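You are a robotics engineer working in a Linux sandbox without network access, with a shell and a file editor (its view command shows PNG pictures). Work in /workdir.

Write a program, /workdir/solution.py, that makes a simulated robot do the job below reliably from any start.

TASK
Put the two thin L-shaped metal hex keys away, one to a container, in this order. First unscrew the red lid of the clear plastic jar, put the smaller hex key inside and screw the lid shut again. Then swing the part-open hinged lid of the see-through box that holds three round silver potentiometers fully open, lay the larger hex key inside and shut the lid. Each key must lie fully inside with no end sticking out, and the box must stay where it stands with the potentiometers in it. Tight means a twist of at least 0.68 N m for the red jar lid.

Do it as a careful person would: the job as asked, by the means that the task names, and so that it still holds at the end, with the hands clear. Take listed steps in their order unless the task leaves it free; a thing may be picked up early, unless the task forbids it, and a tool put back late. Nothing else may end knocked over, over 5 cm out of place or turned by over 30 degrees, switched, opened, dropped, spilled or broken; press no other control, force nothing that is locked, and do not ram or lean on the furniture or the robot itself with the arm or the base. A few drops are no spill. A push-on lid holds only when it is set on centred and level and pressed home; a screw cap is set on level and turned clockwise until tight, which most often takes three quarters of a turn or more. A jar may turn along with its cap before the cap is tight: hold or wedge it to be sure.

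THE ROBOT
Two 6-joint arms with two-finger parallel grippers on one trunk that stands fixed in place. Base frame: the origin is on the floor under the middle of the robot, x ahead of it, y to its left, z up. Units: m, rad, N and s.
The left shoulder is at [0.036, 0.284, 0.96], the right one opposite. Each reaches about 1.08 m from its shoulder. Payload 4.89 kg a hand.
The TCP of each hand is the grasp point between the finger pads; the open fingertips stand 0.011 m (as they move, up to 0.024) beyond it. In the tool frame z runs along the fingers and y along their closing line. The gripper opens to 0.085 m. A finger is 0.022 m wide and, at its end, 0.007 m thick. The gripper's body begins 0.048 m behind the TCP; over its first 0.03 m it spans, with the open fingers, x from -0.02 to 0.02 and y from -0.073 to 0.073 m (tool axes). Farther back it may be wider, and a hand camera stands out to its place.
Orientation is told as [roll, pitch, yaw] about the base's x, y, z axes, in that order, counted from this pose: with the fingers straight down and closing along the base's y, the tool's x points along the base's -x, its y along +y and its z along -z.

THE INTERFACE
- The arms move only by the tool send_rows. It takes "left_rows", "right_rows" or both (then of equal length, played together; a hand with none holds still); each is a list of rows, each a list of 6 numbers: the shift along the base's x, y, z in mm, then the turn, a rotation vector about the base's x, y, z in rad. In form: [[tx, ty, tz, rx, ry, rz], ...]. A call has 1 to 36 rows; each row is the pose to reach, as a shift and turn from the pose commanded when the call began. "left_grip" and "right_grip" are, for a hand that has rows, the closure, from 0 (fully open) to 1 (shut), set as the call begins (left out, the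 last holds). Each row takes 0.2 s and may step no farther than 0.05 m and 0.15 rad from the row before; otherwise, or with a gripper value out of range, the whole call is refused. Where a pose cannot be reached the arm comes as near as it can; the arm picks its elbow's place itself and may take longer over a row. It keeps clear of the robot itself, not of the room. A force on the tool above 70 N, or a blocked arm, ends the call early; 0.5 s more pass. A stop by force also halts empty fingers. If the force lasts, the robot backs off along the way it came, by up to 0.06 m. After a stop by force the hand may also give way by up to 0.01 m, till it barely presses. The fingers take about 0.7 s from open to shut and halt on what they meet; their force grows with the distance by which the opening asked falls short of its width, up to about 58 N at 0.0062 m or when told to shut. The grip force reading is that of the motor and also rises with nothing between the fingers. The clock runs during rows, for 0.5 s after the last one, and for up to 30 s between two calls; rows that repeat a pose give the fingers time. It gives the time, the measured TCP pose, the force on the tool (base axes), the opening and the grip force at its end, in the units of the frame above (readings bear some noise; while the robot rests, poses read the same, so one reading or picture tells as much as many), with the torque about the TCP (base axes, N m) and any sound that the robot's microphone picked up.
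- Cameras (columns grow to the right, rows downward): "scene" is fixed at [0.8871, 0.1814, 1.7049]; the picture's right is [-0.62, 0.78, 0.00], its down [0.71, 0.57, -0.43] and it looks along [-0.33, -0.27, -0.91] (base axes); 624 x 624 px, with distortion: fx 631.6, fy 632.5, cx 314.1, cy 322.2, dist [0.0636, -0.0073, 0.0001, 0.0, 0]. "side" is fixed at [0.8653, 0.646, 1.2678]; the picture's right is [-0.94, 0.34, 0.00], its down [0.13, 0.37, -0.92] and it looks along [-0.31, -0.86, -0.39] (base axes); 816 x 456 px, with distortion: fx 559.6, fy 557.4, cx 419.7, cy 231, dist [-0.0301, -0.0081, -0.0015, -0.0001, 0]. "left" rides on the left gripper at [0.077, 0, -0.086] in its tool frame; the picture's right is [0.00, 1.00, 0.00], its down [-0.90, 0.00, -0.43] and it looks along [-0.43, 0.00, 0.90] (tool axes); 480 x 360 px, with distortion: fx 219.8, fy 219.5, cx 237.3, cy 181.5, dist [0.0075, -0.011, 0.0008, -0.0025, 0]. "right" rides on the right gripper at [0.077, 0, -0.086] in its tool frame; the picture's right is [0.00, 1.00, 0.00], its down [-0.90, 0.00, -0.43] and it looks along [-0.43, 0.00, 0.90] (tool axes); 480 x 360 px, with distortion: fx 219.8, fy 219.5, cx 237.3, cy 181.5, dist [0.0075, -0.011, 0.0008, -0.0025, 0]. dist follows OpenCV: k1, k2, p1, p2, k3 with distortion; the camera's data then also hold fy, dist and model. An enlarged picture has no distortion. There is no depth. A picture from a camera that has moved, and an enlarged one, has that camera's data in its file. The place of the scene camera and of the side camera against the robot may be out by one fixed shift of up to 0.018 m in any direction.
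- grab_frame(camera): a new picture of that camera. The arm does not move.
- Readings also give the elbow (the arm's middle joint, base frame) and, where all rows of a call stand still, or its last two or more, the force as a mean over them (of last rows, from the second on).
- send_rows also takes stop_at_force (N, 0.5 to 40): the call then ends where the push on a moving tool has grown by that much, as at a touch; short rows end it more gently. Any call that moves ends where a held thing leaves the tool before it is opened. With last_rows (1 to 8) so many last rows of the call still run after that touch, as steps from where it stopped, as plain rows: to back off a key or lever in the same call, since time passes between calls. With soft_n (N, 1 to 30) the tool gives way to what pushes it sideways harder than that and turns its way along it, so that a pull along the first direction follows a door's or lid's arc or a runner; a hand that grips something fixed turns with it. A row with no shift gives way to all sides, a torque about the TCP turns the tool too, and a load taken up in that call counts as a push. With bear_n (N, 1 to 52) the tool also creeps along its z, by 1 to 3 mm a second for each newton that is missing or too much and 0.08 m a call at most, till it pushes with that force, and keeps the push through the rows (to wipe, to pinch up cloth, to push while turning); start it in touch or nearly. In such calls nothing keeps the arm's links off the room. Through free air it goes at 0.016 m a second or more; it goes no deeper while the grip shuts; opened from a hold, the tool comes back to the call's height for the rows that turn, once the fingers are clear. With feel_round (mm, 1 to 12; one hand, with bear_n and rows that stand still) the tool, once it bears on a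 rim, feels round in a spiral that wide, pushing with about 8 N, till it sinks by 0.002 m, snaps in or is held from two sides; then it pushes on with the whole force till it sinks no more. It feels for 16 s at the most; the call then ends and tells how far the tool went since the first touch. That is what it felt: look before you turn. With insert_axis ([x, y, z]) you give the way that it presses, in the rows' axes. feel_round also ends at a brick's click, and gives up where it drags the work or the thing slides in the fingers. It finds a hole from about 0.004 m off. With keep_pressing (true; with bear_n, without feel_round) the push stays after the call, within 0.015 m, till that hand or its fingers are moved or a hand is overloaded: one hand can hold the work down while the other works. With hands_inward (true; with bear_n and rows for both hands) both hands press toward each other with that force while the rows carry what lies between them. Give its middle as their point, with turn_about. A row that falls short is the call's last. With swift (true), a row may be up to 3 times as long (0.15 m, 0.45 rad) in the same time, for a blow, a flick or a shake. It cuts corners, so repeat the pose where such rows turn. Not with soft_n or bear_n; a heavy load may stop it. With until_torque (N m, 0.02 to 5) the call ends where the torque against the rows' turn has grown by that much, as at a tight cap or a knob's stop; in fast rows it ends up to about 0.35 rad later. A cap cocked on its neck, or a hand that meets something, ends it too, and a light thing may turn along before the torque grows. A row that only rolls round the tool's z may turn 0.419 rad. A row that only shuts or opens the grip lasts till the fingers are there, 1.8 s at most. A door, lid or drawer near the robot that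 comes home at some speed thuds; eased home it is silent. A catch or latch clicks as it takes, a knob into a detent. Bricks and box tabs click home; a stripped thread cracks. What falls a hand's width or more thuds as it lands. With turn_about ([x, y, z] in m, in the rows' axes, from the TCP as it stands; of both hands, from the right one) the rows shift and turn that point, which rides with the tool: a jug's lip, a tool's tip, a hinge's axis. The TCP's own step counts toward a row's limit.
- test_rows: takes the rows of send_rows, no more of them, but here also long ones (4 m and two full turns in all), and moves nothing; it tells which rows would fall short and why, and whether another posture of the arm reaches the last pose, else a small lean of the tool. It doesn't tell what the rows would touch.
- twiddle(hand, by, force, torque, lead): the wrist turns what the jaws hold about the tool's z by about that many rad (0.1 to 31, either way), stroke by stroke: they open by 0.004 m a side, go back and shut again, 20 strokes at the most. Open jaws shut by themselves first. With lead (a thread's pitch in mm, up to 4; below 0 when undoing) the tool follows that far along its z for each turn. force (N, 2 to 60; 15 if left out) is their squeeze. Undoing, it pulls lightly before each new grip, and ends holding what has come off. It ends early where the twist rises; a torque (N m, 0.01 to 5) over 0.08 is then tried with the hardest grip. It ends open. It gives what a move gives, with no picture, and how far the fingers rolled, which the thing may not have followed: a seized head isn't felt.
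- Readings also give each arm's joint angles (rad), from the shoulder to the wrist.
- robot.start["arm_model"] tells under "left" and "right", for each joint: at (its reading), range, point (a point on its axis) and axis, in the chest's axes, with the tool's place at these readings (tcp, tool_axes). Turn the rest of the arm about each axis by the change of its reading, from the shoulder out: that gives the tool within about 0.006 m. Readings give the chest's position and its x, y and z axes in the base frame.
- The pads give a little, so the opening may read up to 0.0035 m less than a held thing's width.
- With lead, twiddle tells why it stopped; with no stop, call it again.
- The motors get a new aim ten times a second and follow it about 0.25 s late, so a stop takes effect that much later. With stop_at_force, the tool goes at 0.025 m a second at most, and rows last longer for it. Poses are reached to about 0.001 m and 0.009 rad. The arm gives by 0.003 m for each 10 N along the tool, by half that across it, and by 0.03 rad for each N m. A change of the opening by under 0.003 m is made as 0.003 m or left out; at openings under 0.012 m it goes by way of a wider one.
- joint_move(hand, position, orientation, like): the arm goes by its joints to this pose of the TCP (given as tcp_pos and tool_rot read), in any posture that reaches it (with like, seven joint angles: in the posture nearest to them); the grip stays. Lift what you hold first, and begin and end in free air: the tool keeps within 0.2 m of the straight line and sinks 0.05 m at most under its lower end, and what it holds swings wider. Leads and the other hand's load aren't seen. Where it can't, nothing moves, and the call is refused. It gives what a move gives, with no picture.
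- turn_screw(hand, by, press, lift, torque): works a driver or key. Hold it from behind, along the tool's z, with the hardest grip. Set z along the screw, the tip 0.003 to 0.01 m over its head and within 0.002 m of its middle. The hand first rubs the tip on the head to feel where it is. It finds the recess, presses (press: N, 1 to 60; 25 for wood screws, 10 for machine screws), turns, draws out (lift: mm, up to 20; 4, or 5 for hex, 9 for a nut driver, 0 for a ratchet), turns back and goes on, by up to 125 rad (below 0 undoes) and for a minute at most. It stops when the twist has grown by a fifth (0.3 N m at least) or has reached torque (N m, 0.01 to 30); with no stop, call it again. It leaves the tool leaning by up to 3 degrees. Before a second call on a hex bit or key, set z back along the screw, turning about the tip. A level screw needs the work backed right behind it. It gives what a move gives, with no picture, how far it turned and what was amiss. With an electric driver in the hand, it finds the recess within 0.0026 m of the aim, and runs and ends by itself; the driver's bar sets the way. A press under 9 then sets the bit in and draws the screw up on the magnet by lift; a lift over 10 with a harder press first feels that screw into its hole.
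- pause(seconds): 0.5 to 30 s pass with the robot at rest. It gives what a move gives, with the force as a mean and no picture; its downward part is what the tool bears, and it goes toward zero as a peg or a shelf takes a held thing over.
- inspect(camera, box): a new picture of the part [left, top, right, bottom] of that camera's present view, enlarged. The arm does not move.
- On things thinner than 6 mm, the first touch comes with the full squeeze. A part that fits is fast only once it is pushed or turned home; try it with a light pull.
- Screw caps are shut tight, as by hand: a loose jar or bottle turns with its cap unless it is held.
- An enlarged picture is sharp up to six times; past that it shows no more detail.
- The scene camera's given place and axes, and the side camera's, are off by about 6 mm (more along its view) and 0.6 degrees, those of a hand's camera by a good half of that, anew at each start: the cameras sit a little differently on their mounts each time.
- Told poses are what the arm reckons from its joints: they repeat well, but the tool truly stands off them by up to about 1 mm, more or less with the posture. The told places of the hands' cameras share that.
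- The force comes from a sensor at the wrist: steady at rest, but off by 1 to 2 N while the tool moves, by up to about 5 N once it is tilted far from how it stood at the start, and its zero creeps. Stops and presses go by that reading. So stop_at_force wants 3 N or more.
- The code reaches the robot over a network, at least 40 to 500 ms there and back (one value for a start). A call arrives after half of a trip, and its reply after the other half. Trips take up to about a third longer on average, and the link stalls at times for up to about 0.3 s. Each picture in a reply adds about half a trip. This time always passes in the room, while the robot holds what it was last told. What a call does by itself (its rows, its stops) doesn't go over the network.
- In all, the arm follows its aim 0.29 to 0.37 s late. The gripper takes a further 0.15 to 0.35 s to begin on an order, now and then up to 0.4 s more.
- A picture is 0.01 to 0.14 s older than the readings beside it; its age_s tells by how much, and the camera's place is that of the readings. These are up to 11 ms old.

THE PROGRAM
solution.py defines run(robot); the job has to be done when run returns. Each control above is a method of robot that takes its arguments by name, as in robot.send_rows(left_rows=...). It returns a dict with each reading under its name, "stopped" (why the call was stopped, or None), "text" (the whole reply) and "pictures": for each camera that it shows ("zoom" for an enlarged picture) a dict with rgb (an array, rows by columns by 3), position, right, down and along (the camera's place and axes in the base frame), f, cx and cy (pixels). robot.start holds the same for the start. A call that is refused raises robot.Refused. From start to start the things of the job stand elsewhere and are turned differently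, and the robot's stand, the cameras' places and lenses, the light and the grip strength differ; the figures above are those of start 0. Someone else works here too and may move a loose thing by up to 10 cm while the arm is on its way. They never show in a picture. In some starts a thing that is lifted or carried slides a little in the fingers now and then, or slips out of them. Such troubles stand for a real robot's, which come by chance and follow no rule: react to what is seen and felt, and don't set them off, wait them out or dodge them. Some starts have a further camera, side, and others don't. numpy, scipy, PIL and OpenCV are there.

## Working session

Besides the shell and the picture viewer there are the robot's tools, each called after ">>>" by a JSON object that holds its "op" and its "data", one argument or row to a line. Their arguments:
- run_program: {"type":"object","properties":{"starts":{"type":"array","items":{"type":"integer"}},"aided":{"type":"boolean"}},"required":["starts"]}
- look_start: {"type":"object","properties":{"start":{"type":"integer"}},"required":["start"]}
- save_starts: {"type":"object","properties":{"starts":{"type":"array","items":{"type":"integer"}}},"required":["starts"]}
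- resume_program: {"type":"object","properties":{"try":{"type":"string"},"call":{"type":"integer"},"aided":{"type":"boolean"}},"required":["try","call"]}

Start 0 reads:
t: 0.0
left_tcp_pos: [0.5226, 0.2033, 1.1626]
left_tool_rot: [0.0, 0.0, 0.002]
left_force: [0.0, 0.0, 0.0]
left_ft_torque: [0.0, 0.0, 0.0]
left_width: 0.085
left_grasp_force: 0.0
left_joint angles: [0.173, 0.003, 0.0, 1.517, 1.52, 1.571, 0.175]
left_elbow: [0.0601, 0.413, 1.385]
right_tcp_pos: [0.583, -0.2496, 1.1642]
right_tool_rot: [0.0, 0.0, -0.002]
right_force: [0.0, 0.0, 0.0]
right_ft_torque: [0.0, 0.0, 0.0]
right_width: 0.085
right_grasp_force: 0.1
right_joint angles: [0.07, 0.099, 0.0, 1.41, 1.51, 1.571, 0.07]
right_elbow: [0.1019, -0.4099, 1.383]
chest position: [0.0001, -0.0001, 0.9599]
chest axes: [[1.0, -0.0002, 0.0], [0.0002, 1.0, 0.0], [0.0, 0.0, 1.0]]
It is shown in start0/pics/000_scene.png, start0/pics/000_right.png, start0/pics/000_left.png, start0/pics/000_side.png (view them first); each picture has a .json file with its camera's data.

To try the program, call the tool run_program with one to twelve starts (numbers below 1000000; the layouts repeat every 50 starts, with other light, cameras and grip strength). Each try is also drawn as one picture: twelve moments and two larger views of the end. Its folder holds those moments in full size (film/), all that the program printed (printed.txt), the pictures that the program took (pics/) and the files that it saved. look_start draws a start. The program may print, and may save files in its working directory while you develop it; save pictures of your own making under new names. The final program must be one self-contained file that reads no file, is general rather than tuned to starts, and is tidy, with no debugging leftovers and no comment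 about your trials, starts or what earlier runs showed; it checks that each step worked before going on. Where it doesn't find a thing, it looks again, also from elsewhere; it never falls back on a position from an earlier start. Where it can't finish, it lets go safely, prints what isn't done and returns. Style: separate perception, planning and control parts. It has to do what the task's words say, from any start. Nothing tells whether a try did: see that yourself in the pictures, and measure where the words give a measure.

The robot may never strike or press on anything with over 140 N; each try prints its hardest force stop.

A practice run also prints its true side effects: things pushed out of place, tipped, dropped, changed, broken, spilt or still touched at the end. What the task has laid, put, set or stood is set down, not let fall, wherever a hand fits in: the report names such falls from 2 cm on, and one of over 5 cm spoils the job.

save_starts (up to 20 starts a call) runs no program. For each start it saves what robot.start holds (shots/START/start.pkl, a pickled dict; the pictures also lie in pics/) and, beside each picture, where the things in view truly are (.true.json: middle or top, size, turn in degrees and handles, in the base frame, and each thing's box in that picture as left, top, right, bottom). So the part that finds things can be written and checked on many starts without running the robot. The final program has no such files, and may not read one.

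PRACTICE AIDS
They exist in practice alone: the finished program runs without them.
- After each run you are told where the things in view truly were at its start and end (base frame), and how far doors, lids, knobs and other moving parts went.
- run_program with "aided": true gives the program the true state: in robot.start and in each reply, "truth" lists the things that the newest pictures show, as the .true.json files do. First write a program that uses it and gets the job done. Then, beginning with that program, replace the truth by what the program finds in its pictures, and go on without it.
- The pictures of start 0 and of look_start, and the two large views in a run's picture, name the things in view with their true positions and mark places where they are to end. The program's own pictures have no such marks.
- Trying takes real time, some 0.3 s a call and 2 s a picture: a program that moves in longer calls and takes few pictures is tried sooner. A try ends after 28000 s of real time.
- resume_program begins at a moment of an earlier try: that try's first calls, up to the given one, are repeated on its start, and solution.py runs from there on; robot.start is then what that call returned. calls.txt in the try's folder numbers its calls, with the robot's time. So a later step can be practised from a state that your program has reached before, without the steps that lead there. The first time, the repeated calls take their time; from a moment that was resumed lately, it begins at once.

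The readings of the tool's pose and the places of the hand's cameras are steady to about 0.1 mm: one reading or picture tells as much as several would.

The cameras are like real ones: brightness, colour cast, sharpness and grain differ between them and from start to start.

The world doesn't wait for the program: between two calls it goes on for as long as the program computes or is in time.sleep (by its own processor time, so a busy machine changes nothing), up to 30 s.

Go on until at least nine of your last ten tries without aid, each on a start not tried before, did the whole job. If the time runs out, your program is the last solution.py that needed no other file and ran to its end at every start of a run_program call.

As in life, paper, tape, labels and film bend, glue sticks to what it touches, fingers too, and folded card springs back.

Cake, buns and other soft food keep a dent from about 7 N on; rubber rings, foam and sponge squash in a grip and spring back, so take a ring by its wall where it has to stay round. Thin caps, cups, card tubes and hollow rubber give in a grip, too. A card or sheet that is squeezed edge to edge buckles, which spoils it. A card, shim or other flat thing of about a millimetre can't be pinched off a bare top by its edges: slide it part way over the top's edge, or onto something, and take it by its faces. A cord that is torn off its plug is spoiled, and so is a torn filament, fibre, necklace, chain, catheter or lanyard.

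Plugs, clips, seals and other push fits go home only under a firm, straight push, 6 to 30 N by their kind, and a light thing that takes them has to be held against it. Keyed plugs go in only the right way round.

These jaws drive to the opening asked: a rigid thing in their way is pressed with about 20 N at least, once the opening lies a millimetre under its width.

```bash
cd /workdir; ls -laR . | head -50; cat start0/pics/*.json; nproc; free -g; python3 -c "import cv2, scipy, numpy; print(cv2.__version__, scipy.__version__, numpy.__version__)"
```

```text
.:
total 16
drwxr-xr-x  4 agent agent 4096 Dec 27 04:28 .
drwxr-xr-x 22 root  root  4096 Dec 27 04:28 ..
drwxr-xr-x  2 agent agent 4096 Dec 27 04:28 pics
drwxr-xr-x  3 agent agent 4096 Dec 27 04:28 start0

./pics:
total 8
drwxr-xr-x 2 agent agent 4096 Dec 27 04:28 .
drwxr-xr-x 4 agent agent 4096 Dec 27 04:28 ..

./start0:
total 12
drwxr-xr-x 3 agent agent 4096 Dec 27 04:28 .
drwxr-xr-x 4 agent agent 4096 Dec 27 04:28 ..
drwxr-xr-x 2 agent agent 4096 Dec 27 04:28 pics

./start0/pics:
total 1668
drwxr-xr-x 2 agent agent   4096 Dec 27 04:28 .
drwxr-xr-x 3 agent agent   4096 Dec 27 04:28 ..
-rw-r--r-- 1 agent agent    273 Jan  1  1970 000_left.json
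-rw-r--r-- 1 agent agent 264197 Jan  1  1970 000_left.png
-rw-r--r-- 1 agent agent    274 Jan  1  1970 000_right.json
-rw-r--r-- 1 agent agent 256671 Jan  1  1970 000_right.png
-rw-r--r-- 1 agent agent    269 Jan  1  1970 000_scene.json
-rw-r--r-- 1 agent agent 652398 Jan  1  1970 000_scene.png
-rw-r--r-- 1 agent agent    276 Jan  1  1970 000_side.json
-rw-r--r-- 1 agent agent 503574 Jan  1  1970 000_side.png
{"position": [0.4462, 0.2037, 1.2485], "right": [-0.0031, 1.0, 0.0002], "down": [0.9021, 0.0027, 0.4314], "along": [0.4314, 0.0015, -0.9021], "f": 219.8, "cx": 237.3, "cy": 181.5, "fy": 219.5, "dist": [0.0075, -0.011, 0.0008, -0.0025, 0], "model": "radial", "age_s": 0.089}{"position": [0.5069, -0.2503, 1.2488], "right": [0.0002, 1.0, 0.0011], "down": [0.9026, -0.0006, 0.4306], "along": [0.4306, 0.0009, -0.9026], "f": 219.8, "cx": 237.3, "cy": 181.5, "fy": 219.5, "dist": [0.0075, -0.011, 0.0008, -0.0025, 0], "model": "radial", "age_s": 0.105}{"position": [0.8871, 0.1814, 1.7049], "right": [-0.6245, 0.781, 0.0], "down": [0.7069, 0.5653, -0.4252], "along": [-0.332, -0.2655, -0.9051], "f": 631.6, "cx": 314.1, "cy": 322.2, "fy": 632.5, "dist": [0.0636, -0.0073, 0.0001, 0.0, 0], "model": "radial", "age_s": 0.1}{"position": [0.8653, 0.646, 1.2678], "right": [-0.9404, 0.3402, 0.0], "down": [0.134, 0.3705, -0.9191], "along": [-0.3126, -0.8643, -0.394], "f": 559.6, "cx": 419.7, "cy": 231.0, "fy": 557.4, "dist": [-0.0301, -0.0081, -0.0015, -0.0001, 0], "model": "radial", "age_s": 0.089}2
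               total        used        free      shared  buff/cache   available
Mem:               3           0           3           0           0           3
Swap:              0           0           0
4.12.0 1.16.1 2.3.5
```

View /workdir/start0/pics/000_scene.png

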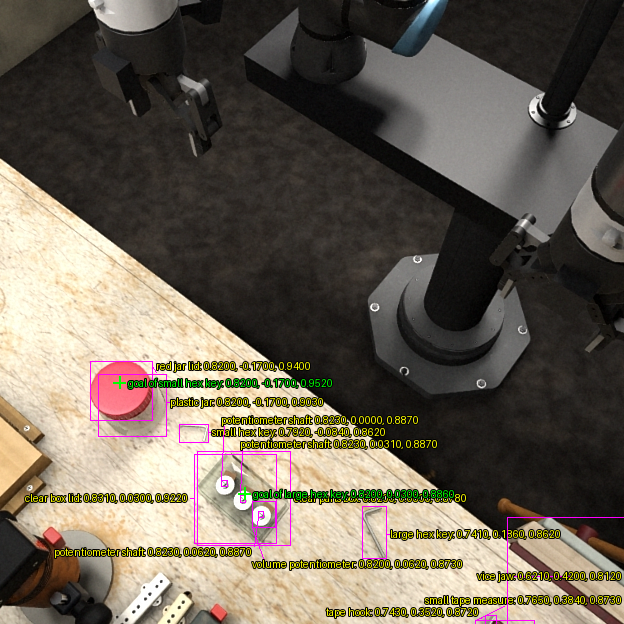

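View /workdir/start0/pics/000_right.png

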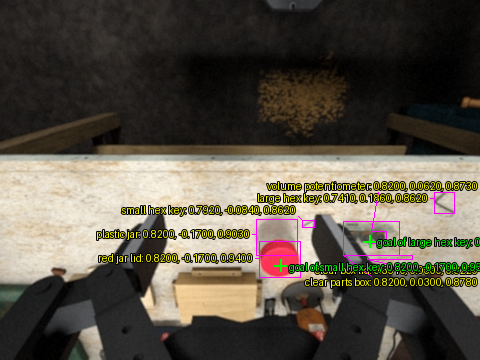

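View /workdir/start0/pics/000_left.png

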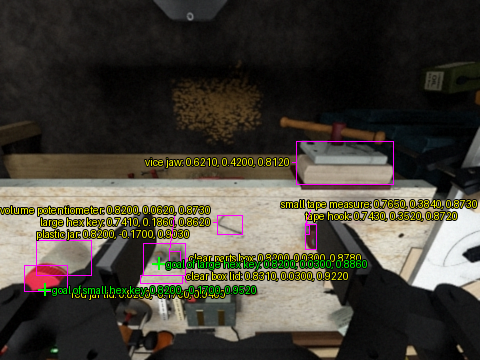

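View /workdir/start0/pics/000_side.png

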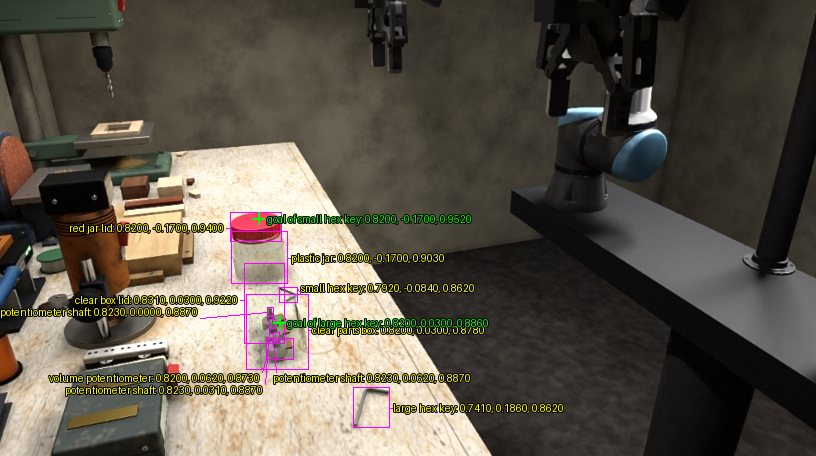

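>>> {"op": "save_starts", "data": {
  "starts": [0,1,2,3,4,5,6,7,8,9,10,11,12,13,14,15,16,17,18,19]
}}

```text
shots/0: start.pkl, pics/000_scene.true.json, pics/000_right.true.json, pics/000_left.true.json, pics/000_side.true.json
shots/1: start.pkl, pics/000_scene.true.json, pics/000_right.true.json, pics/000_left.true.json, pics/000_side.true.json
shots/2: start.pkl, pics/000_scene.true.json, pics/000_right.true.json, pics/000_left.true.json, pics/000_side.true.json
shots/3: start.pkl, pics/000_scene.true.json, pics/000_right.true.json, pics/000_left.true.json, pics/000_side.true.json
shots/4: start.pkl, pics/000_scene.true.json, pics/000_right.true.json, pics/000_left.true.json, pics/000_side.true.json
shots/5: start.pkl, pics/000_scene.true.json, pics/000_right.true.json, pics/000_left.true.json, pics/000_side.true.json
shots/6: start.pkl, pics/000_scene.true.json, pics/000_right.true.json, pics/000_left.true.json, pics/000_side.true.json
shots/7: start.pkl, pics/000_scene.true.json, pics/000_right.true.json, pics/000_left.true.json, pics/000_side.true.json
shots/8: start.pkl, pics/000_scene.true.json, pics/000_right.true.json, pics/000_left.true.json, pics/000_side.true.json
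shots/9: start.pkl, pics/000_scene.true.json, pics/000_right.true.json, pics/000_left.true.json, pics/000_side.true.json
shots/10: start.pkl, pics/000_scene.true.json, pics/000_right.true.json, pics/000_left.true.json, pics/000_side.true.json
shots/11: start.pkl, pics/000_scene.true.json, pics/000_right.true.json, pics/000_left.true.json, pics/000_side.true.json
shots/12: start.pkl, pics/000_scene.true.json, pics/000_right.true.json, pics/000_left.true.json, pics/000_side.true.json
shots/13: start.pkl, pics/000_scene.true.json, pics/000_right.true.json, pics/000_left.true.json, pics/000_side.true.json
shots/14: start.pkl, pics/000_scene.true.json, pics/000_right.true.json, pics/000_left.true.json, pics/000_side.true.json
shots/15: start.pkl, pics/000_scene.true.json, pics/000_right.true.json, pics/000_left.true.json, pics/000_side.true.json
shots/16: start.pkl, pics/000_scene.true.json, pics/000_right.true.json, pics/000_left.true.json, pics/000_side.true.json
shots/17: start.pkl, pics/000_scene.true.json, pics/000_right.true.json, pics/000_left.true.json, pics/000_side.true.json
shots/18: start.pkl, pics/000_scene.true.json, pics/000_right.true.json, pics/000_left.true.json, pics/000_side.true.json
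shots/19: start.pkl, pics/000_scene.true.json, pics/000_right.true.json, pics/000_left.true.json, pics/000_side.true.json
```

```bash
cd /workdir; ls shots/0 shots/0/pics; cat shots/0/pics/000_scene.true.json; echo; cat shots/0/pics/000_side.true.json; python3 -c "
import pickle
s=pickle.load(open('shots/0/start.pkl','rb'))
for k,v in s.items():
    if k=='pictures':
        for c,p in v.items(): print(c,{a:(b if a!='rgb' else b.shape) for a,b in p.items()})
    else: print(k,v)
"
```

```text
shots/0:
pics
start.pkl

shots/0/pics:
000_left.json
000_left.png
000_left.true.json
000_right.json
000_right.png
000_right.true.json
000_scene.json
000_scene.png
000_scene.true.json
000_side.json
000_side.png
000_side.true.json
{"time_s": 0.0, "things": [{"name": "plastic jar", "centre": [0.82, -0.17, 0.903], "size": [0.08, 0.08, 0.086], "yaw": -90.0, "tilt": 0, "foot_top_z": [0.86, 0.946], "box": [98, 374, 166, 436]}, {"name": "small hex key", "centre": [0.792, -0.084, 0.862], "size": [0.035, 0.04, 0.004], "yaw": 159.0, "tilt": 0, "foot_top_z": [0.86, 0.864], "box": [179, 424, 208, 442]}, {"name": "clear box lid", "centre": [0.831, 0.03, 0.922], "handles": [[0.808, 0.03, 0.949]], "moves": "turns", "axis": [0.0, 1.0, 0.0], "pivot": [0.851, 0.03, 0.897], "now": 49.7, "shut_open": [0.0, 120.0], "box": [194, 454, 276, 543]}, {"name": "large hex key", "centre": [0.741, 0.186, 0.862], "size": [0.053, 0.054, 0.004], "yaw": -84.0, "tilt": 0, "foot_top_z": [0.86, 0.864], "box": [362, 506, 386, 558]}, {"name": "clear parts box", "centre": [0.82, 0.03, 0.878], "size": [0.105, 0.062, 0.036], "yaw": -90.0, "tilt": 0, "foot_top_z": [0.86, 0.896], "box": [197, 451, 290, 545]}, {"name": "red jar lid", "centre": [0.82, -0.17, 0.94], "size": [0.074, 0.073, 0.018], "yaw": -90.0, "tilt": 0, "foot_top_z":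 [0.931, 0.949], "box": [90, 361, 152, 420]}, {"name": "tape hook", "centre": [0.743, 0.352, 0.872], "moves": "slides", "axis": [0.0, -1.0, 0.0], "now": -0.0, "shut_open": [0.0, 0.045], "box": [485, 615, 496, 626]}, {"name": "small tape measure", "centre": [0.765, 0.384, 0.873], "size": [0.06, 0.056, 0.026], "yaw": -90.0, "tilt": 0, "foot_top_z": [0.86, 0.886], "box": [475, 620, 534, 649]}, {"name": "vice jaw", "centre": [0.621, 0.42, 0.812], "moves": "slides", "axis": [-1.0, 0.0, 0.0], "now": -0.0, "shut_open": [0.0, 0.1], "box": [507, 517, 642, 637]}, {"name": "potentiometer shaft", "centre": [0.823, 0.062, 0.887], "moves": "turns", "axis": [0.0, 0.0, -1.0], "pivot": [0.823, 0.062, 0.883], "now": -0.0, "shut_open": [0.0, 300.0], "box": [258, 511, 263, 517]}, {"name": "volume potentiometer", "centre": [0.82, 0.062, 0.873], "size": [0.024, 0.03, 0.019], "yaw": -90.0, "tilt": 0, "foot_top_z": [0.864, 0.883], "box": [252, 501, 275, 527]}, {"name": "potentiometer shaft", "centre": [0.823, 0.031, 0.887], "moves": "turns", "axis": [0.0, 0.0, -1.0], "pivot": [0.823, 0.031, 0.883], "now": 0.0, "shut_open": [0.0, 300.0], "box": [240, 495, 245, 502]}, {"name": "potentiometer shaft", "centre": [0.823, 0.0, 0.887], "moves": "turns", "axis": [0.0, 0.0, -1.0], "pivot": [0.823, 0.0, 0.883], "now": -0.0, "shut_open": [0.0, 300.0], "box": [221, 480, 227, 486]}]}
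{"time_s": 0.0, "things": [{"name": "plastic jar", "centre": [0.82, -0.17, 0.903], "size": [0.08, 0.08, 0.086], "yaw": -90.0, "tilt": 0, "foot_top_z": [0.86, 0.946], "box": [231, 231, 287, 283]}, {"name": "small hex key", "centre": [0.792, -0.084, 0.862], "size": [0.035, 0.04, 0.004], "yaw": 159.0, "tilt": 0, "foot_top_z": [0.86, 0.864], "box": [279, 287, 297, 302]}, {"name": "clear box lid", "centre": [0.831, 0.03, 0.922], "handles": [[0.808, 0.03, 0.949]], "moves": "turns", "axis": [0.0, 1.0, 0.0], "pivot": [0.851, 0.03, 0.897], "now": 49.7, "shut_open": [0.0, 120.0], "box": [244, 263, 284, 343]}, {"name": "large hex key", "centre": [0.741, 0.186, 0.862], "size": [0.053, 0.054, 0.004], "yaw": -84.0, "tilt": 0, "foot_top_z": [0.86, 0.864], "box": [353, 387, 389, 427]}, {"name": "clear parts box", "centre": [0.82, 0.03, 0.878], "size": [0.105, 0.062, 0.036], "yaw": -90.0, "tilt": 0, "foot_top_z": [0.86, 0.896], "box": [246, 294, 308, 369]}, {"name": "red jar lid", "centre": [0.82, -0.17, 0.94], "size": [0.074, 0.073, 0.018], "yaw": -90.0, "tilt": 0, "foot_top_z": [0.931, 0.949], "box": [230, 212, 281, 241]}, {"name": "tape hook", "centre": [0.743, 0.352, 0.872], "moves": "slides", "axis": [0.0, -1.0, 0.0], "now": -0.0, "shut_open": [0.0, 0.045]}, {"name": "small tape measure", "centre": [0.765, 0.384, 0.873], "size": [0.06, 0.056, 0.026], "yaw": -90.0, "tilt": 0, "foot_top_z": [0.86, 0.886]}, {"name": "vice jaw", "centre": [0.621, 0.42, 0.812], "moves": "slides", "axis": [-1.0, 0.0, 0.0], "now": -0.0, "shut_open": [0.0, 0.1]}, {"name": "potentiometer shaft", "centre": [0.823, 0.062, 0.887], "moves": "turns", "axis": [0.0, 0.0, -1.0], "pivot": [0.823, 0.062, 0.883], "now": -0.0, "shut_open": [0.0, 300.0], "box": [273, 332, 279, 341]}, {"name": "volume potentiometer", "centre":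 [0.82, 0.062, 0.873], "size": [0.024, 0.03, 0.019], "yaw": -90.0, "tilt": 0, "foot_top_z": [0.864, 0.883], "box": [266, 338, 293, 359]}, {"name": "potentiometer shaft", "centre": [0.823, 0.031, 0.887], "moves": "turns", "axis": [0.0, 0.0, -1.0], "pivot": [0.823, 0.031, 0.883], "now": 0.0, "shut_open": [0.0, 300.0], "box": [269, 319, 275, 328]}, {"name": "potentiometer shaft", "centre": [0.823, 0.0, 0.887], "moves": "turns", "axis": [0.0, 0.0, -1.0], "pivot": [0.823, 0.0, 0.883], "now": -0.0, "shut_open": [0.0, 300.0], "box": [267, 307, 273, 316]}]}stopped None
text t: 0.0
left_tcp_pos: [0.5226, 0.2033, 1.1626]
left_tool_rot: [0.0, 0.0, 0.002]
left_force: [0.0, 0.0, 0.0]
left_ft_torque: [0.0, 0.0, 0.0]
left_width: 0.085
left_grasp_force: 0.0
left_joint angles: [0.173, 0.003, 0.0, 1.517, 1.52, 1.571, 0.175]
left_elbow: [0.0601, 0.413, 1.385]
right_tcp_pos: [0.583, -0.2496, 1.1642]
right_tool_rot: [0.0, 0.0, -0.002]
right_force: [0.0, 0.0, 0.0]
right_ft_torque: [0.0, 0.0, 0.0]
right_width: 0.085
right_grasp_force: 0.1
right_joint angles: [0.07, 0.099, 0.0, 1.41, 1.51, 1.571, 0.07]
right_elbow: [0.1019, -0.4099, 1.383]
chest position: [0.0001, -0.0001, 0.9599]
chest axes: [[1.0, -0.0002, 0.0], [0.0002, 1.0, 0.0], [0.0, 0.0, 1.0]]
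t 0.0
left_tcp_pos [0.5226, 0.2033, 1.1626]
left_tool_rot [0.0, 0.0, 0.002]
left_force [0.0, 0.0, 0.0]
left_ft_torque [0.0, 0.0, 0.0]
left_width 0.085
left_grasp_force 0.0
left_joint angles [0.173, 0.003, 0.0, 1.517, 1.52, 1.571, 0.175]
left_elbow [0.0601, 0.413, 1.385]
right_tcp_pos [0.583, -0.2496, 1.1642]
right_tool_rot [0.0, 0.0, -0.002]
right_force [0.0, 0.0, 0.0]
right_ft_torque [0.0, 0.0, 0.0]
right_width 0.085
right_grasp_force 0.1
right_joint angles [0.07, 0.099, 0.0, 1.41, 1.51, 1.571, 0.07]
right_elbow [0.1019, -0.4099, 1.383]
chest position [0.0001, -0.0001, 0.9599]
chest axes [[1.0, -0.0002, 0.0], [0.0002, 1.0, 0.0], [0.0, 0.0, 1.0]]
scene {'position': array([0.8871, 0.1814, 1.7049]), 'right': array([-0.6245,  0.781 ,  0.    ]), 'down': array([ 0.7069,  0.5653, -0.4252]), 'along': array([-0.332 , -0.2655, -0.9051]), 'f': 631.6, 'cx': 314.1, 'cy': 322.2, 'fy': 632.5, 'dist': array([ 0.0636, -0.0073,  0.0001,  0.    ,  0.    ]), 'model': 'radial', 'age_s': 0.1, 'rgb': (624, 624, 3)}
right {'position': array([ 0.5069, -0.2503,  1.2488]), 'right': array([2.0e-04, 1.0e+00, 1.1e-03]), 'down': array([ 9.026e-01, -6.000e-04,  4.306e-01]), 'along': array([ 4.306e-01,  9.000e-04, -9.026e-01]), 'f': 219.8, 'cx': 237.3, 'cy': 181.5, 'fy': 219.5, 'dist': array([ 0.0075, -0.011 ,  0.0008, -0.0025,  0.    ]), 'model': 'radial', 'age_s': 0.105, 'rgb': (360, 480, 3)}
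left {'position': array([0.4462, 0.2037, 1.2485]), 'right': array([-3.1e-03,  1.0e+00,  2.0e-04]), 'down': array([0.9021, 0.0027, 0.4314]), 'along': array([ 0.4314,  0.0015, -0.9021]), 'f': 219.8, 'cx': 237.3, 'cy': 181.5, 'fy': 219.5, 'dist': array([ 0.0075, -0.011 ,  0.0008, -0.0025,  0.    ]), 'model': 'radial', 'age_s': 0.089, 'rgb': (360, 480, 3)}
side {'position': array([0.8653, 0.646 , 1.2678]), 'right': array([-0.9404,  0.3402,  0.    ]), 'down': array([ 0.134 ,  0.3705, -0.9191]), 'along': array([-0.3126, -0.8643, -0.394 ]), 'f': 559.6, 'cx': 419.7, 'cy': 231.0, 'fy': 557.4, 'dist': array([-0.0301, -0.0081, -0.0015, -0.0001,  0.    ]), 'model': 'radial', 'age_s': 0.089, 'rgb': (456, 816, 3)}
arm_model {'left': {'at': [0.17226, 0.00367, 0.0, 1.51704, 1.52053, 1.5708, 0.17471], 'range': [[-2.96706, 2.96706], [-1.65806, 1.95477], [0.0, 0.0], [0.03491, 2.86234], [-1.15192, 4.76475], [-2.96706, 2.96706], [-3.05433, 3.05433]], 'point': [[0.06, 0.42, 0.0], [0.0364, 0.284, 0.0], [0.0364, 0.284, 0.0], [0.0603, 0.4128, 0.425], [0.4461, 0.3457, 0.4446], [0.4243, 0.2206, 0.4446], [0.5228, 0.2035, 0.3446]], 'axis': [[0.0, 0.0, -1.0], [0.1714, 0.9852, 0.0], [0.0, 0.0, 0.0], [0.1714, 0.9852, 0.0], [-0.1714, -0.9852, 0.0], [0.9852, -0.1714, -0.0001], [0.0001, -0.0001, 1.0]], 'slides': [False, False, False, False, False, False, False], 'tcp': [0.5228, 0.2035, 0.2026], 'tool_axes': [[-1.0, -0.0026, 0.0001], [-0.0026, 1.0, 0.0001], [-0.0001, 0.0001, -1.0]]}, 'right': {'at': [0.06912, 0.10036, 0.0, 1.41075, 1.51041, 1.57027, 0.06981], 'range': [[-2.96706, 2.96706], [-1.65806, 1.95477], [0.0, 0.0], [0.03491, 2.86234], [-1.15192, 4.76475], [-2.96706, 2.96706], [-3.05433, 3.05433]], 'point': [[0.06, -0.42, 0.0], [0.0505, -0.2823, 0.0], [0.0505, -0.2823, 0.0], [0.102, -0.4101, 0.4229],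 [0.4923, -0.3831, 0.4463], [0.4836, -0.2564, 0.4463], [0.5833, -0.2494, 0.3462]], 'axis': [[0.0, 0.0, 1.0], [-0.069, 0.9976, 0.0], [0.0, 0.0, 0.0], [-0.069, 0.9976, 0.0], [0.069, -0.9976, 0.0], [-0.9976, -0.069, 0.0007], [-0.0007, 0.0005, -1.0]], 'slides': [False, False, False, False, False, False, False], 'tcp': [0.5832, -0.2494, 0.2041], 'tool_axes': [[-1.0, 0.0007, 0.0007], [0.0007, 1.0, 0.0005], [-0.0007, 0.0005, -1.0]]}}
```

>>> {"op": "save_starts", "data": {
  "starts": [20,21,22,23,24,25,26,27,28,29,30,31,32,33,34,35,36,37,38,39]
}}

```text
shots/20: start.pkl, pics/000_scene.true.json, pics/000_right.true.json, pics/000_left.true.json, pics/000_side.true.json
shots/21: start.pkl, pics/000_scene.true.json, pics/000_right.true.json, pics/000_left.true.json, pics/000_side.true.json
shots/22: start.pkl, pics/000_scene.true.json, pics/000_right.true.json, pics/000_left.true.json, pics/000_side.true.json
shots/23: start.pkl, pics/000_scene.true.json, pics/000_right.true.json, pics/000_left.true.json, pics/000_side.true.json
shots/24: start.pkl, pics/000_scene.true.json, pics/000_right.true.json, pics/000_left.true.json, pics/000_side.true.json
shots/25: start.pkl, pics/000_scene.true.json, pics/000_right.true.json, pics/000_left.true.json, pics/000_side.true.json
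shots/26: start.pkl, pics/000_scene.true.json, pics/000_right.true.json, pics/000_left.true.json, pics/000_side.true.json
shots/27: start.pkl, pics/000_scene.true.json, pics/000_right.true.json, pics/000_left.true.json, pics/000_side.true.json
shots/28: start.pkl, pics/000_scene.true.json, pics/000_right.true.json, pics/000_left.true.json, pics/000_side.true.json
shots/29: start.pkl, pics/000_scene.true.json, pics/000_right.true.json, pics/000_left.true.json, pics/000_side.true.json
shots/30: start.pkl, pics/000_scene.true.json, pics/000_right.true.json, pics/000_left.true.json, pics/000_side.true.json
shots/31: start.pkl, pics/000_scene.true.json, pics/000_right.true.json, pics/000_left.true.json, pics/000_side.true.json
shots/32: start.pkl, pics/000_scene.true.json, pics/000_right.true.json, pics/000_left.true.json, pics/000_side.true.json
shots/33: start.pkl, pics/000_scene.true.json, pics/000_right.true.json, pics/000_left.true.json, pics/000_side.true.json
shots/34: start.pkl, pics/000_scene.true.json, pics/000_right.true.json, pics/000_left.true.json, pics/000_side.true.json
shots/35: start.pkl, pics/000_scene.true.json, pics/000_right.true.json, pics/000_left.true.json, pics/000_side.true.json
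shots/36: start.pkl, pics/000_scene.true.json, pics/000_right.true.json, pics/000_left.true.json, pics/000_side.true.json
shots/37: start.pkl, pics/000_scene.true.json, pics/000_right.true.json, pics/000_left.true.json, pics/000_side.true.json
shots/38: start.pkl, pics/000_scene.true.json, pics/000_right.true.json, pics/000_left.true.json, pics/000_side.true.json
shots/39: start.pkl, pics/000_scene.true.json, pics/000_right.true.json, pics/000_left.true.json, pics/000_side.true.json
```

>>> {"op": "save_starts", "data": {
  "starts": [40,41,42,43,44,45,46,47,48,49,50,51,52,53,54,55,56,57,58,59]
}}

```text
shots/40: start.pkl, pics/000_scene.true.json, pics/000_right.true.json, pics/000_left.true.json, pics/000_side.true.json
shots/41: start.pkl, pics/000_scene.true.json, pics/000_right.true.json, pics/000_left.true.json, pics/000_side.true.json
shots/42: start.pkl, pics/000_scene.true.json, pics/000_right.true.json, pics/000_left.true.json, pics/000_side.true.json
shots/43: start.pkl, pics/000_scene.true.json, pics/000_right.true.json, pics/000_left.true.json, pics/000_side.true.json
shots/44: start.pkl, pics/000_scene.true.json, pics/000_right.true.json, pics/000_left.true.json, pics/000_side.true.json
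shots/45: start.pkl, pics/000_scene.true.json, pics/000_right.true.json, pics/000_left.true.json, pics/000_side.true.json
shots/46: start.pkl, pics/000_scene.true.json, pics/000_right.true.json, pics/000_left.true.json, pics/000_side.true.json
shots/47: start.pkl, pics/000_scene.true.json, pics/000_right.true.json, pics/000_left.true.json, pics/000_side.true.json
shots/48: start.pkl, pics/000_scene.true.json, pics/000_right.true.json, pics/000_left.true.json, pics/000_side.true.json
shots/49: start.pkl, pics/000_scene.true.json, pics/000_right.true.json, pics/000_left.true.json, pics/000_side.true.json
shots/50: start.pkl, pics/000_scene.true.json, pics/000_right.true.json, pics/000_left.true.json, pics/000_side.true.json
shots/51: start.pkl, pics/000_scene.true.json, pics/000_right.true.json, pics/000_left.true.json, pics/000_side.true.json
shots/52: start.pkl, pics/000_scene.true.json, pics/000_right.true.json, pics/000_left.true.json, pics/000_side.true.json
shots/53: start.pkl, pics/000_scene.true.json, pics/000_right.true.json, pics/000_left.true.json, pics/000_side.true.json
shots/54: start.pkl, pics/000_scene.true.json, pics/000_right.true.json, pics/000_left.true.json, pics/000_side.true.json
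shots/55: start.pkl, pics/000_scene.true.json, pics/000_right.true.json, pics/000_left.true.json, pics/000_side.true.json
shots/56: start.pkl, pics/000_scene.true.json, pics/000_right.true.json, pics/000_left.true.json, pics/000_side.true.json
shots/57: start.pkl, pics/000_scene.true.json, pics/000_right.true.json, pics/000_left.true.json, pics/000_side.true.json
shots/58: start.pkl, pics/000_scene.true.json, pics/000_right.true.json, pics/000_left.true.json, pics/000_side.true.json
shots/59: start.pkl, pics/000_scene.true.json, pics/000_right.true.json, pics/000_left.true.json, pics/000_side.true.json
```

```bash
cd /workdir; mkdir -p dev; cat > dev/layouts.py <<'E'
import json,glob,pickle,numpy as np
for s in range(60):
    T={}
    seen={}
    for f in glob.glob(f'shots/{s}/pics/*.true.json'):
        cam=f.split('_')[-1].split('.')[0]
        for t in json.load(open(f))['things']:
            T[t['name']]=t
            if 'box' in t: seen.setdefault(t['name'],[]).append(cam[:2])
    st=pickle.load(open(f'shots/{s}/start.pkl','rb'))
    def d(n):
        t=T.get(n)
        if not t: return 'none'
        return '%.3f %6.3f %.3f y%5.0f'%(*t['centre'],t['yaw'])
    l=T['clear box lid']
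    print(s,'J',d('plastic jar'),'| s',d('small hex key'),'| B',d('clear parts box'),'lid',l['now'],'| L',d('large hex key'),'|',len(st['pictures']), T['plastic jar']['size'],T['clear parts box']['size'],T['small hex key']['size'][:2],T['large hex key']['size'][:2])
E
python3 dev/layouts.py
```

```text
0 J 0.820 -0.170 0.903 y  -90 | s 0.792 -0.084 0.862 y  159 | B 0.820  0.030 0.878 y  -90 lid 49.7 | L 0.741  0.186 0.862 y  -84 | 4 [0.08, 0.08, 0.086] [0.105, 0.062, 0.036] [0.035, 0.04] [0.053, 0.054]
1 J 0.870 -0.220 0.903 y  -90 | s 0.760 -0.247 0.862 y  -34 | B 0.870 -0.020 0.878 y  -90 lid 49.7 | L 0.745 -0.002 0.862 y   77 | 4 [0.08, 0.08, 0.086] [0.105, 0.062, 0.036] [0.035, 0.04] [0.053, 0.054]
2 J 0.820 -0.170 0.903 y  -90 | s 0.715 -0.249 0.862 y  178 | B 0.820  0.030 0.878 y  -90 lid 49.7 | L 0.691 -0.086 0.862 y    3 | 4 [0.08, 0.08, 0.086] [0.105, 0.062, 0.036] [0.035, 0.04] [0.053, 0.054]
3 J 0.820 -0.170 0.903 y  -90 | s 0.910 -0.075 0.862 y  101 | B 0.820  0.030 0.878 y  -90 lid 49.7 | L 0.689  0.030 0.862 y   92 | 4 [0.08, 0.08, 0.086] [0.105, 0.062, 0.036] [0.035, 0.04] [0.053, 0.054]
4 J 0.770 -0.220 0.903 y  -90 | s 0.777  0.095 0.862 y   19 | B 0.770 -0.020 0.878 y  -90 lid 49.7 | L 0.768  0.174 0.862 y   73 | 4 [0.08, 0.08, 0.086] [0.105, 0.062, 0.036] [0.035, 0.04] [0.053, 0.054]
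5 J 0.820 -0.120 0.903 y  -90 | s 0.709  0.093 0.862 y -179 | B 0.820  0.080 0.878 y  -90 lid 49.7 | L 0.851 -0.028 0.862 y   30 | 4 [0.08, 0.08, 0.086] [0.105, 0.062, 0.036] [0.035, 0.04] [0.053, 0.054]
6 J 0.770 -0.170 0.903 y  -90 | s 0.857 -0.126 0.862 y   22 | B 0.770  0.030 0.878 y  -90 lid 49.7 | L 0.715  0.134 0.862 y  -18 | 4 [0.08, 0.08, 0.086] [0.105, 0.062, 0.036] [0.035, 0.04] [0.053, 0.054]
7 J 0.820 -0.220 0.903 y  -90 | s 0.699 -0.290 0.862 y   22 | B 0.820 -0.020 0.878 y  -90 lid 49.7 | L 0.683  0.041 0.862 y  151 | 4 [0.08, 0.08, 0.086] [0.105, 0.062, 0.036] [0.035, 0.04] [0.053, 0.054]
8 J 0.820 -0.220 0.903 y  -90 | s 0.768 -0.347 0.862 y  -31 | B 0.820 -0.020 0.878 y  -90 lid 49.7 | L 0.895  0.082 0.862 y    7 | 4 [0.08, 0.08, 0.086] [0.105, 0.062, 0.036] [0.035, 0.04] [0.053, 0.054]
9 J 0.820 -0.170 0.903 y  -90 | s 0.755 -0.269 0.862 y  -82 | B 0.820  0.030 0.878 y  -90 lid 49.7 | L 0.869  0.201 0.862 y   52 | 4 [0.08, 0.08, 0.086] [0.105, 0.062, 0.036] [0.035, 0.04] [0.053, 0.054]
10 J 0.870 -0.170 0.903 y  -90 | s 0.951 -0.012 0.862 y -152 | B 0.870  0.030 0.878 y  -90 lid 49.7 | L 0.943  0.167 0.862 y  -28 | 4 [0.08, 0.08, 0.086] [0.105, 0.062, 0.036] [0.035, 0.04] [0.053, 0.054]
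11 J 0.770 -0.220 0.903 y  -90 | s 0.649 -0.104 0.862 y  -69 | B 0.770 -0.020 0.878 y  -90 lid 49.7 | L 0.628  0.145 0.862 y   41 | 4 [0.08, 0.08, 0.086] [0.105, 0.062, 0.036] [0.035, 0.04] [0.053, 0.054]
12 J 0.770 -0.170 0.903 y  -90 | s 0.741 -0.304 0.862 y   79 | B 0.770  0.030 0.878 y  -90 lid 49.7 | L 0.796  0.235 0.862 y  -27 | 4 [0.08, 0.08, 0.086] [0.105, 0.062, 0.036] [0.035, 0.04] [0.053, 0.054]
13 J 0.870 -0.170 0.903 y  -90 | s 0.792 -0.047 0.862 y  -81 | B 0.870  0.030 0.878 y  -90 lid 49.7 | L 0.775  0.211 0.862 y  -22 | 4 [0.08, 0.08, 0.086] [0.105, 0.062, 0.036] [0.035, 0.04] [0.053, 0.054]
14 J 0.870 -0.220 0.903 y  -90 | s 0.764 -0.016 0.862 y  125 | B 0.870 -0.020 0.878 y  -90 lid 49.7 | L 0.742 -0.086 0.862 y   41 | 4 [0.08, 0.08, 0.086] [0.105, 0.062, 0.036] [0.035, 0.04] [0.053, 0.054]
15 J 0.820 -0.120 0.903 y  -90 | s 0.894  0.079 0.862 y   38 | B 0.820  0.080 0.878 y  -90 lid 49.7 | L 0.734  0.243 0.862 y    5 | 4 [0.08, 0.08, 0.086] [0.105, 0.062, 0.036] [0.035, 0.04] [0.053, 0.054]
16 J 0.820 -0.170 0.903 y  -90 | s 0.866 -0.095 0.862 y  175 | B 0.820  0.030 0.878 y  -90 lid 49.7 | L 0.692  0.212 0.862 y  135 | 4 [0.08, 0.08, 0.086] [0.105, 0.062, 0.036] [0.035, 0.04] [0.053, 0.054]
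17 J 0.820 -0.170 0.903 y  -90 | s 0.923 -0.140 0.862 y  105 | B 0.820  0.030 0.878 y  -90 lid 49.7 | L 0.823  0.233 0.862 y   83 | 4 [0.08, 0.08, 0.086] [0.105, 0.062, 0.036] [0.035, 0.04] [0.053, 0.054]
18 J 0.820 -0.170 0.903 y  -90 | s 0.708 -0.038 0.862 y -147 | B 0.820  0.030 0.878 y  -90 lid 49.7 | L 0.750  0.207 0.862 y  110 | 4 [0.08, 0.08, 0.086] [0.105, 0.062, 0.036] [0.035, 0.04] [0.053, 0.054]
19 J 0.770 -0.170 0.903 y  -90 | s 0.691 -0.053 0.862 y   27 | B 0.770  0.030 0.878 y  -90 lid 49.7 | L 0.838  0.229 0.862 y  145 | 4 [0.08, 0.08, 0.086] [0.105, 0.062, 0.036] [0.035, 0.04] [0.053, 0.054]
20 J 0.770 -0.170 0.903 y  -90 | s 0.776 -0.078 0.862 y  103 | B 0.770  0.030 0.878 y  -90 lid 49.7 | L 0.654  0.012 0.862 y   -6 | 4 [0.08, 0.08, 0.086] [0.105, 0.062, 0.036] [0.035, 0.04] [0.053, 0.054]
21 J 0.820 -0.220 0.903 y  -90 | s 0.732 -0.285 0.862 y -105 | B 0.820 -0.020 0.878 y  -90 lid 49.7 | L 0.729 -0.022 0.862 y -106 | 4 [0.08, 0.08, 0.086] [0.105, 0.062, 0.036] [0.035, 0.04] [0.053, 0.054]
22 J 0.870 -0.170 0.903 y  -90 | s 0.935  0.108 0.862 y   13 | B 0.870  0.030 0.878 y  -90 lid 49.7 | L 0.887  0.175 0.862 y -138 | 4 [0.08, 0.08, 0.086] [0.105, 0.062, 0.036] [0.035, 0.04] [0.053, 0.054]
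23 J 0.870 -0.120 0.903 y  -90 | s 0.759 -0.117 0.862 y  138 | B 0.870  0.080 0.878 y  -90 lid 49.7 | L 0.850  0.248 0.862 y -166 | 4 [0.08, 0.08, 0.086] [0.105, 0.062, 0.036] [0.035, 0.04] [0.053, 0.054]
24 J 0.870 -0.170 0.903 y  -90 | s 0.742 -0.216 0.862 y   89 | B 0.870  0.030 0.878 y  -90 lid 49.7 | L 0.734  0.061 0.862 y  113 | 4 [0.08, 0.08, 0.086] [0.105, 0.062, 0.036] [0.035, 0.04] [0.053, 0.054]
25 J 0.770 -0.220 0.903 y  -90 | s 0.799 -0.304 0.862 y  -51 | B 0.770 -0.020 0.878 y  -90 lid 49.7 | L 0.721  0.153 0.862 y  -25 | 4 [0.08, 0.08, 0.086] [0.105, 0.062, 0.036] [0.035, 0.04] [0.053, 0.054]
26 J 0.770 -0.120 0.903 y  -90 | s 0.871 -0.070 0.862 y  -25 | B 0.770  0.080 0.878 y  -90 lid 49.7 | L 0.849  0.169 0.862 y  168 | 4 [0.08, 0.08, 0.086] [0.105, 0.062, 0.036] [0.035, 0.04] [0.053, 0.054]
27 J 0.820 -0.120 0.903 y  -90 | s 0.898  0.052 0.862 y  156 | B 0.820  0.080 0.878 y  -90 lid 49.7 | L 0.723  0.209 0.862 y  141 | 4 [0.08, 0.08, 0.086] [0.105, 0.062, 0.036] [0.035, 0.04] [0.053, 0.054]
28 J 0.870 -0.170 0.903 y  -90 | s 0.734 -0.221 0.862 y -124 | B 0.870  0.030 0.878 y  -90 lid 49.7 | L 0.851  0.221 0.862 y   61 | 4 [0.08, 0.08, 0.086] [0.105, 0.062, 0.036] [0.035, 0.04] [0.053, 0.054]
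29 J 0.820 -0.220 0.903 y  -90 | s 0.691 -0.064 0.862 y -142 | B 0.820 -0.020 0.878 y  -90 lid 49.7 | L 0.800  0.118 0.862 y   69 | 4 [0.08, 0.08, 0.086] [0.105, 0.062, 0.036] [0.035, 0.04] [0.053, 0.054]
30 J 0.820 -0.170 0.903 y  -90 | s 0.673  0.045 0.862 y  -63 | B 0.820  0.030 0.878 y  -90 lid 49.7 | L 0.764  0.140 0.862 y  -76 | 4 [0.08, 0.08, 0.086] [0.105, 0.062, 0.036] [0.035, 0.04] [0.053, 0.054]
31 J 0.820 -0.170 0.903 y  -90 | s 0.710 -0.048 0.862 y -145 | B 0.820  0.030 0.878 y  -90 lid 49.7 | L 0.725  0.025 0.862 y   37 | 4 [0.08, 0.08, 0.086] [0.105, 0.062, 0.036] [0.035, 0.04] [0.053, 0.054]
32 J 0.770 -0.170 0.903 y  -90 | s 0.761 -0.070 0.862 y  111 | B 0.770  0.030 0.878 y  -90 lid 49.7 | L 0.628  0.191 0.862 y  -95 | 4 [0.08, 0.08, 0.086] [0.105, 0.062, 0.036] [0.035, 0.04] [0.053, 0.054]
33 J 0.820 -0.170 0.903 y  -90 | s 0.913 -0.121 0.862 y  -52 | B 0.820  0.030 0.878 y  -90 lid 49.7 | L 0.857  0.158 0.862 y -170 | 4 [0.08, 0.08, 0.086] [0.105, 0.062, 0.036] [0.035, 0.04] [0.053, 0.054]
34 J 0.820 -0.120 0.903 y  -90 | s 0.813 -0.212 0.862 y  -61 | B 0.820  0.080 0.878 y  -90 lid 49.7 | L 0.675  0.151 0.862 y  108 | 4 [0.08, 0.08, 0.086] [0.105, 0.062, 0.036] [0.035, 0.04] [0.053, 0.054]
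35 J 0.820 -0.170 0.903 y  -90 | s 0.920 -0.089 0.862 y   81 | B 0.820  0.030 0.878 y  -90 lid 49.7 | L 0.827  0.177 0.862 y  -23 | 4 [0.08, 0.08, 0.086] [0.105, 0.062, 0.036] [0.035, 0.04] [0.053, 0.054]
36 J 0.770 -0.170 0.903 y  -90 | s 0.854 -0.043 0.862 y    0 | B 0.770  0.030 0.878 y  -90 lid 49.7 | L 0.679 -0.030 0.862 y -127 | 4 [0.08, 0.08, 0.086] [0.105, 0.062, 0.036] [0.035, 0.04] [0.053, 0.054]
37 J 0.820 -0.170 0.903 y  -90 | s 0.898 -0.069 0.862 y   50 | B 0.820  0.030 0.878 y  -90 lid 49.7 | L 0.847  0.220 0.862 y -165 | 4 [0.08, 0.08, 0.086] [0.105, 0.062, 0.036] [0.035, 0.04] [0.053, 0.054]
38 J 0.820 -0.220 0.903 y  -90 | s 0.683  0.005 0.862 y  -24 | B 0.820 -0.020 0.878 y  -90 lid 49.7 | L 0.688 -0.072 0.862 y   95 | 4 [0.08, 0.08, 0.086] [0.105, 0.062, 0.036] [0.035, 0.04] [0.053, 0.054]
39 J 0.820 -0.170 0.903 y  -90 | s 0.838  0.127 0.862 y -158 | B 0.820  0.030 0.878 y  -90 lid 49.7 | L 0.678 -0.026 0.862 y  179 | 4 [0.08, 0.08, 0.086] [0.105, 0.062, 0.036] [0.035, 0.04] [0.053, 0.054]
40 J 0.820 -0.170 0.903 y  -90 | s 0.729 -0.230 0.862 y  -44 | B 0.820  0.030 0.878 y  -90 lid 49.7 | L 0.859  0.190 0.862 y  -36 | 4 [0.08, 0.08, 0.086] [0.105, 0.062, 0.036] [0.035, 0.04] [0.053, 0.054]
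41 J 0.820 -0.170 0.903 y  -90 | s 0.730  0.114 0.862 y   53 | B 0.820  0.030 0.878 y  -90 lid 49.7 | L 0.827  0.150 0.862 y  117 | 4 [0.08, 0.08, 0.086] [0.105, 0.062, 0.036] [0.035, 0.04] [0.053, 0.054]
42 J 0.870 -0.120 0.903 y  -90 | s 0.795  0.056 0.862 y  -25 | B 0.870  0.080 0.878 y  -90 lid 49.7 | L 0.757  0.237 0.862 y -144 | 4 [0.08, 0.08, 0.086] [0.105, 0.062, 0.036] [0.035, 0.04] [0.053, 0.054]
43 J 0.770 -0.120 0.903 y  -90 | s 0.634  0.042 0.862 y -100 | B 0.770  0.080 0.878 y  -90 lid 49.7 | L 0.662 -0.011 0.862 y   87 | 4 [0.08, 0.08, 0.086] [0.105, 0.062, 0.036] [0.035, 0.04] [0.053, 0.054]
44 J 0.770 -0.220 0.903 y  -90 | s 0.635 -0.012 0.862 y -168 | B 0.770 -0.020 0.878 y  -90 lid 49.7 | L 0.750  0.124 0.862 y  -52 | 4 [0.08, 0.08, 0.086] [0.105, 0.062, 0.036] [0.035, 0.04] [0.053, 0.054]
45 J 0.770 -0.220 0.903 y  -90 | s 0.849 -0.060 0.862 y   56 | B 0.770 -0.020 0.878 y  -90 lid 49.7 | L 0.671  0.150 0.862 y -144 | 4 [0.08, 0.08, 0.086] [0.105, 0.062, 0.036] [0.035, 0.04] [0.053, 0.054]
46 J 0.820 -0.220 0.903 y  -90 | s 0.812 -0.337 0.862 y  -73 | B 0.820 -0.020 0.878 y  -90 lid 49.7 | L 0.825  0.099 0.862 y  -69 | 4 [0.08, 0.08, 0.086] [0.105, 0.062, 0.036] [0.035, 0.04] [0.053, 0.054]
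47 J 0.820 -0.170 0.903 y  -90 | s 0.806  0.142 0.862 y -150 | B 0.820  0.030 0.878 y  -90 lid 49.7 | L 0.883  0.141 0.862 y  117 | 4 [0.08, 0.08, 0.086] [0.105, 0.062, 0.036] [0.035, 0.04] [0.053, 0.054]
48 J 0.820 -0.170 0.903 y  -90 | s 0.899 -0.152 0.862 y  -12 | B 0.820  0.030 0.878 y  -90 lid 49.7 | L 0.803  0.135 0.862 y  -82 | 4 [0.08, 0.08, 0.086] [0.105, 0.062, 0.036] [0.035, 0.04] [0.053, 0.054]
49 J 0.770 -0.170 0.903 y  -90 | s 0.778 -0.276 0.862 y  -84 | B 0.770  0.030 0.878 y  -90 lid 49.7 | L 0.645  0.088 0.862 y   -5 | 4 [0.08, 0.08, 0.086] [0.105, 0.062, 0.036] [0.035, 0.04] [0.053, 0.054]
50 J 0.820 -0.170 0.903 y  -90 | s 0.792 -0.084 0.862 y  159 | B 0.820  0.030 0.878 y  -90 lid 49.7 | L 0.741  0.186 0.862 y  -84 | 4 [0.08, 0.08, 0.086] [0.105, 0.062, 0.036] [0.035, 0.04] [0.053, 0.054]
51 J 0.870 -0.220 0.903 y  -90 | s 0.760 -0.247 0.862 y  -34 | B 0.870 -0.020 0.878 y  -90 lid 49.7 | L 0.745 -0.002 0.862 y   77 | 4 [0.08, 0.08, 0.086] [0.105, 0.062, 0.036] [0.035, 0.04] [0.053, 0.054]
52 J 0.820 -0.170 0.903 y  -90 | s 0.715 -0.249 0.862 y  178 | B 0.820  0.030 0.878 y  -90 lid 49.7 | L 0.691 -0.086 0.862 y    3 | 4 [0.08, 0.08, 0.086] [0.105, 0.062, 0.036] [0.035, 0.04] [0.053, 0.054]
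53 J 0.820 -0.170 0.903 y  -90 | s 0.910 -0.075 0.862 y  101 | B 0.820  0.030 0.878 y  -90 lid 49.7 | L 0.689  0.030 0.862 y   92 | 4 [0.08, 0.08, 0.086] [0.105, 0.062, 0.036] [0.035, 0.04] [0.053, 0.054]
54 J 0.770 -0.220 0.903 y  -90 | s 0.777  0.095 0.862 y   19 | B 0.770 -0.020 0.878 y  -90 lid 49.7 | L 0.768  0.174 0.862 y   73 | 4 [0.08, 0.08, 0.086] [0.105, 0.062, 0.036] [0.035, 0.04] [0.053, 0.054]
55 J 0.820 -0.120 0.903 y  -90 | s 0.709  0.093 0.862 y -179 | B 0.820  0.080 0.878 y  -90 lid 49.7 | L 0.851 -0.028 0.862 y   30 | 4 [0.08, 0.08, 0.086] [0.105, 0.062, 0.036] [0.035, 0.04] [0.053, 0.054]
56 J 0.770 -0.170 0.903 y  -90 | s 0.857 -0.126 0.862 y   22 | B 0.770  0.030 0.878 y  -90 lid 49.7 | L 0.715  0.134 0.862 y  -18 | 4 [0.08, 0.08, 0.086] [0.105, 0.062, 0.036] [0.035, 0.04] [0.053, 0.054]
57 J 0.820 -0.220 0.903 y  -90 | s 0.699 -0.290 0.862 y   22 | B 0.820 -0.020 0.878 y  -90 lid 49.7 | L 0.683  0.041 0.862 y  151 | 4 [0.08, 0.08, 0.086] [0.105, 0.062, 0.036] [0.035, 0.04] [0.053, 0.054]
58 J 0.820 -0.220 0.903 y  -90 | s 0.768 -0.347 0.862 y  -31 | B 0.820 -0.020 0.878 y  -90 lid 49.7 | L 0.895  0.082 0.862 y    7 | 4 [0.08, 0.08, 0.086] [0.105, 0.062, 0.036] [0.035, 0.04] [0.053, 0.054]
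59 J 0.820 -0.170 0.903 y  -90 | s 0.755 -0.269 0.862 y  -82 | B 0.820  0.030 0.878 y  -90 lid 49.7 | L 0.869  0.201 0.862 y   52 | 4 [0.08, 0.08, 0.086] [0.105, 0.062, 0.036] [0.035, 0.04] [0.053, 0.054]
```

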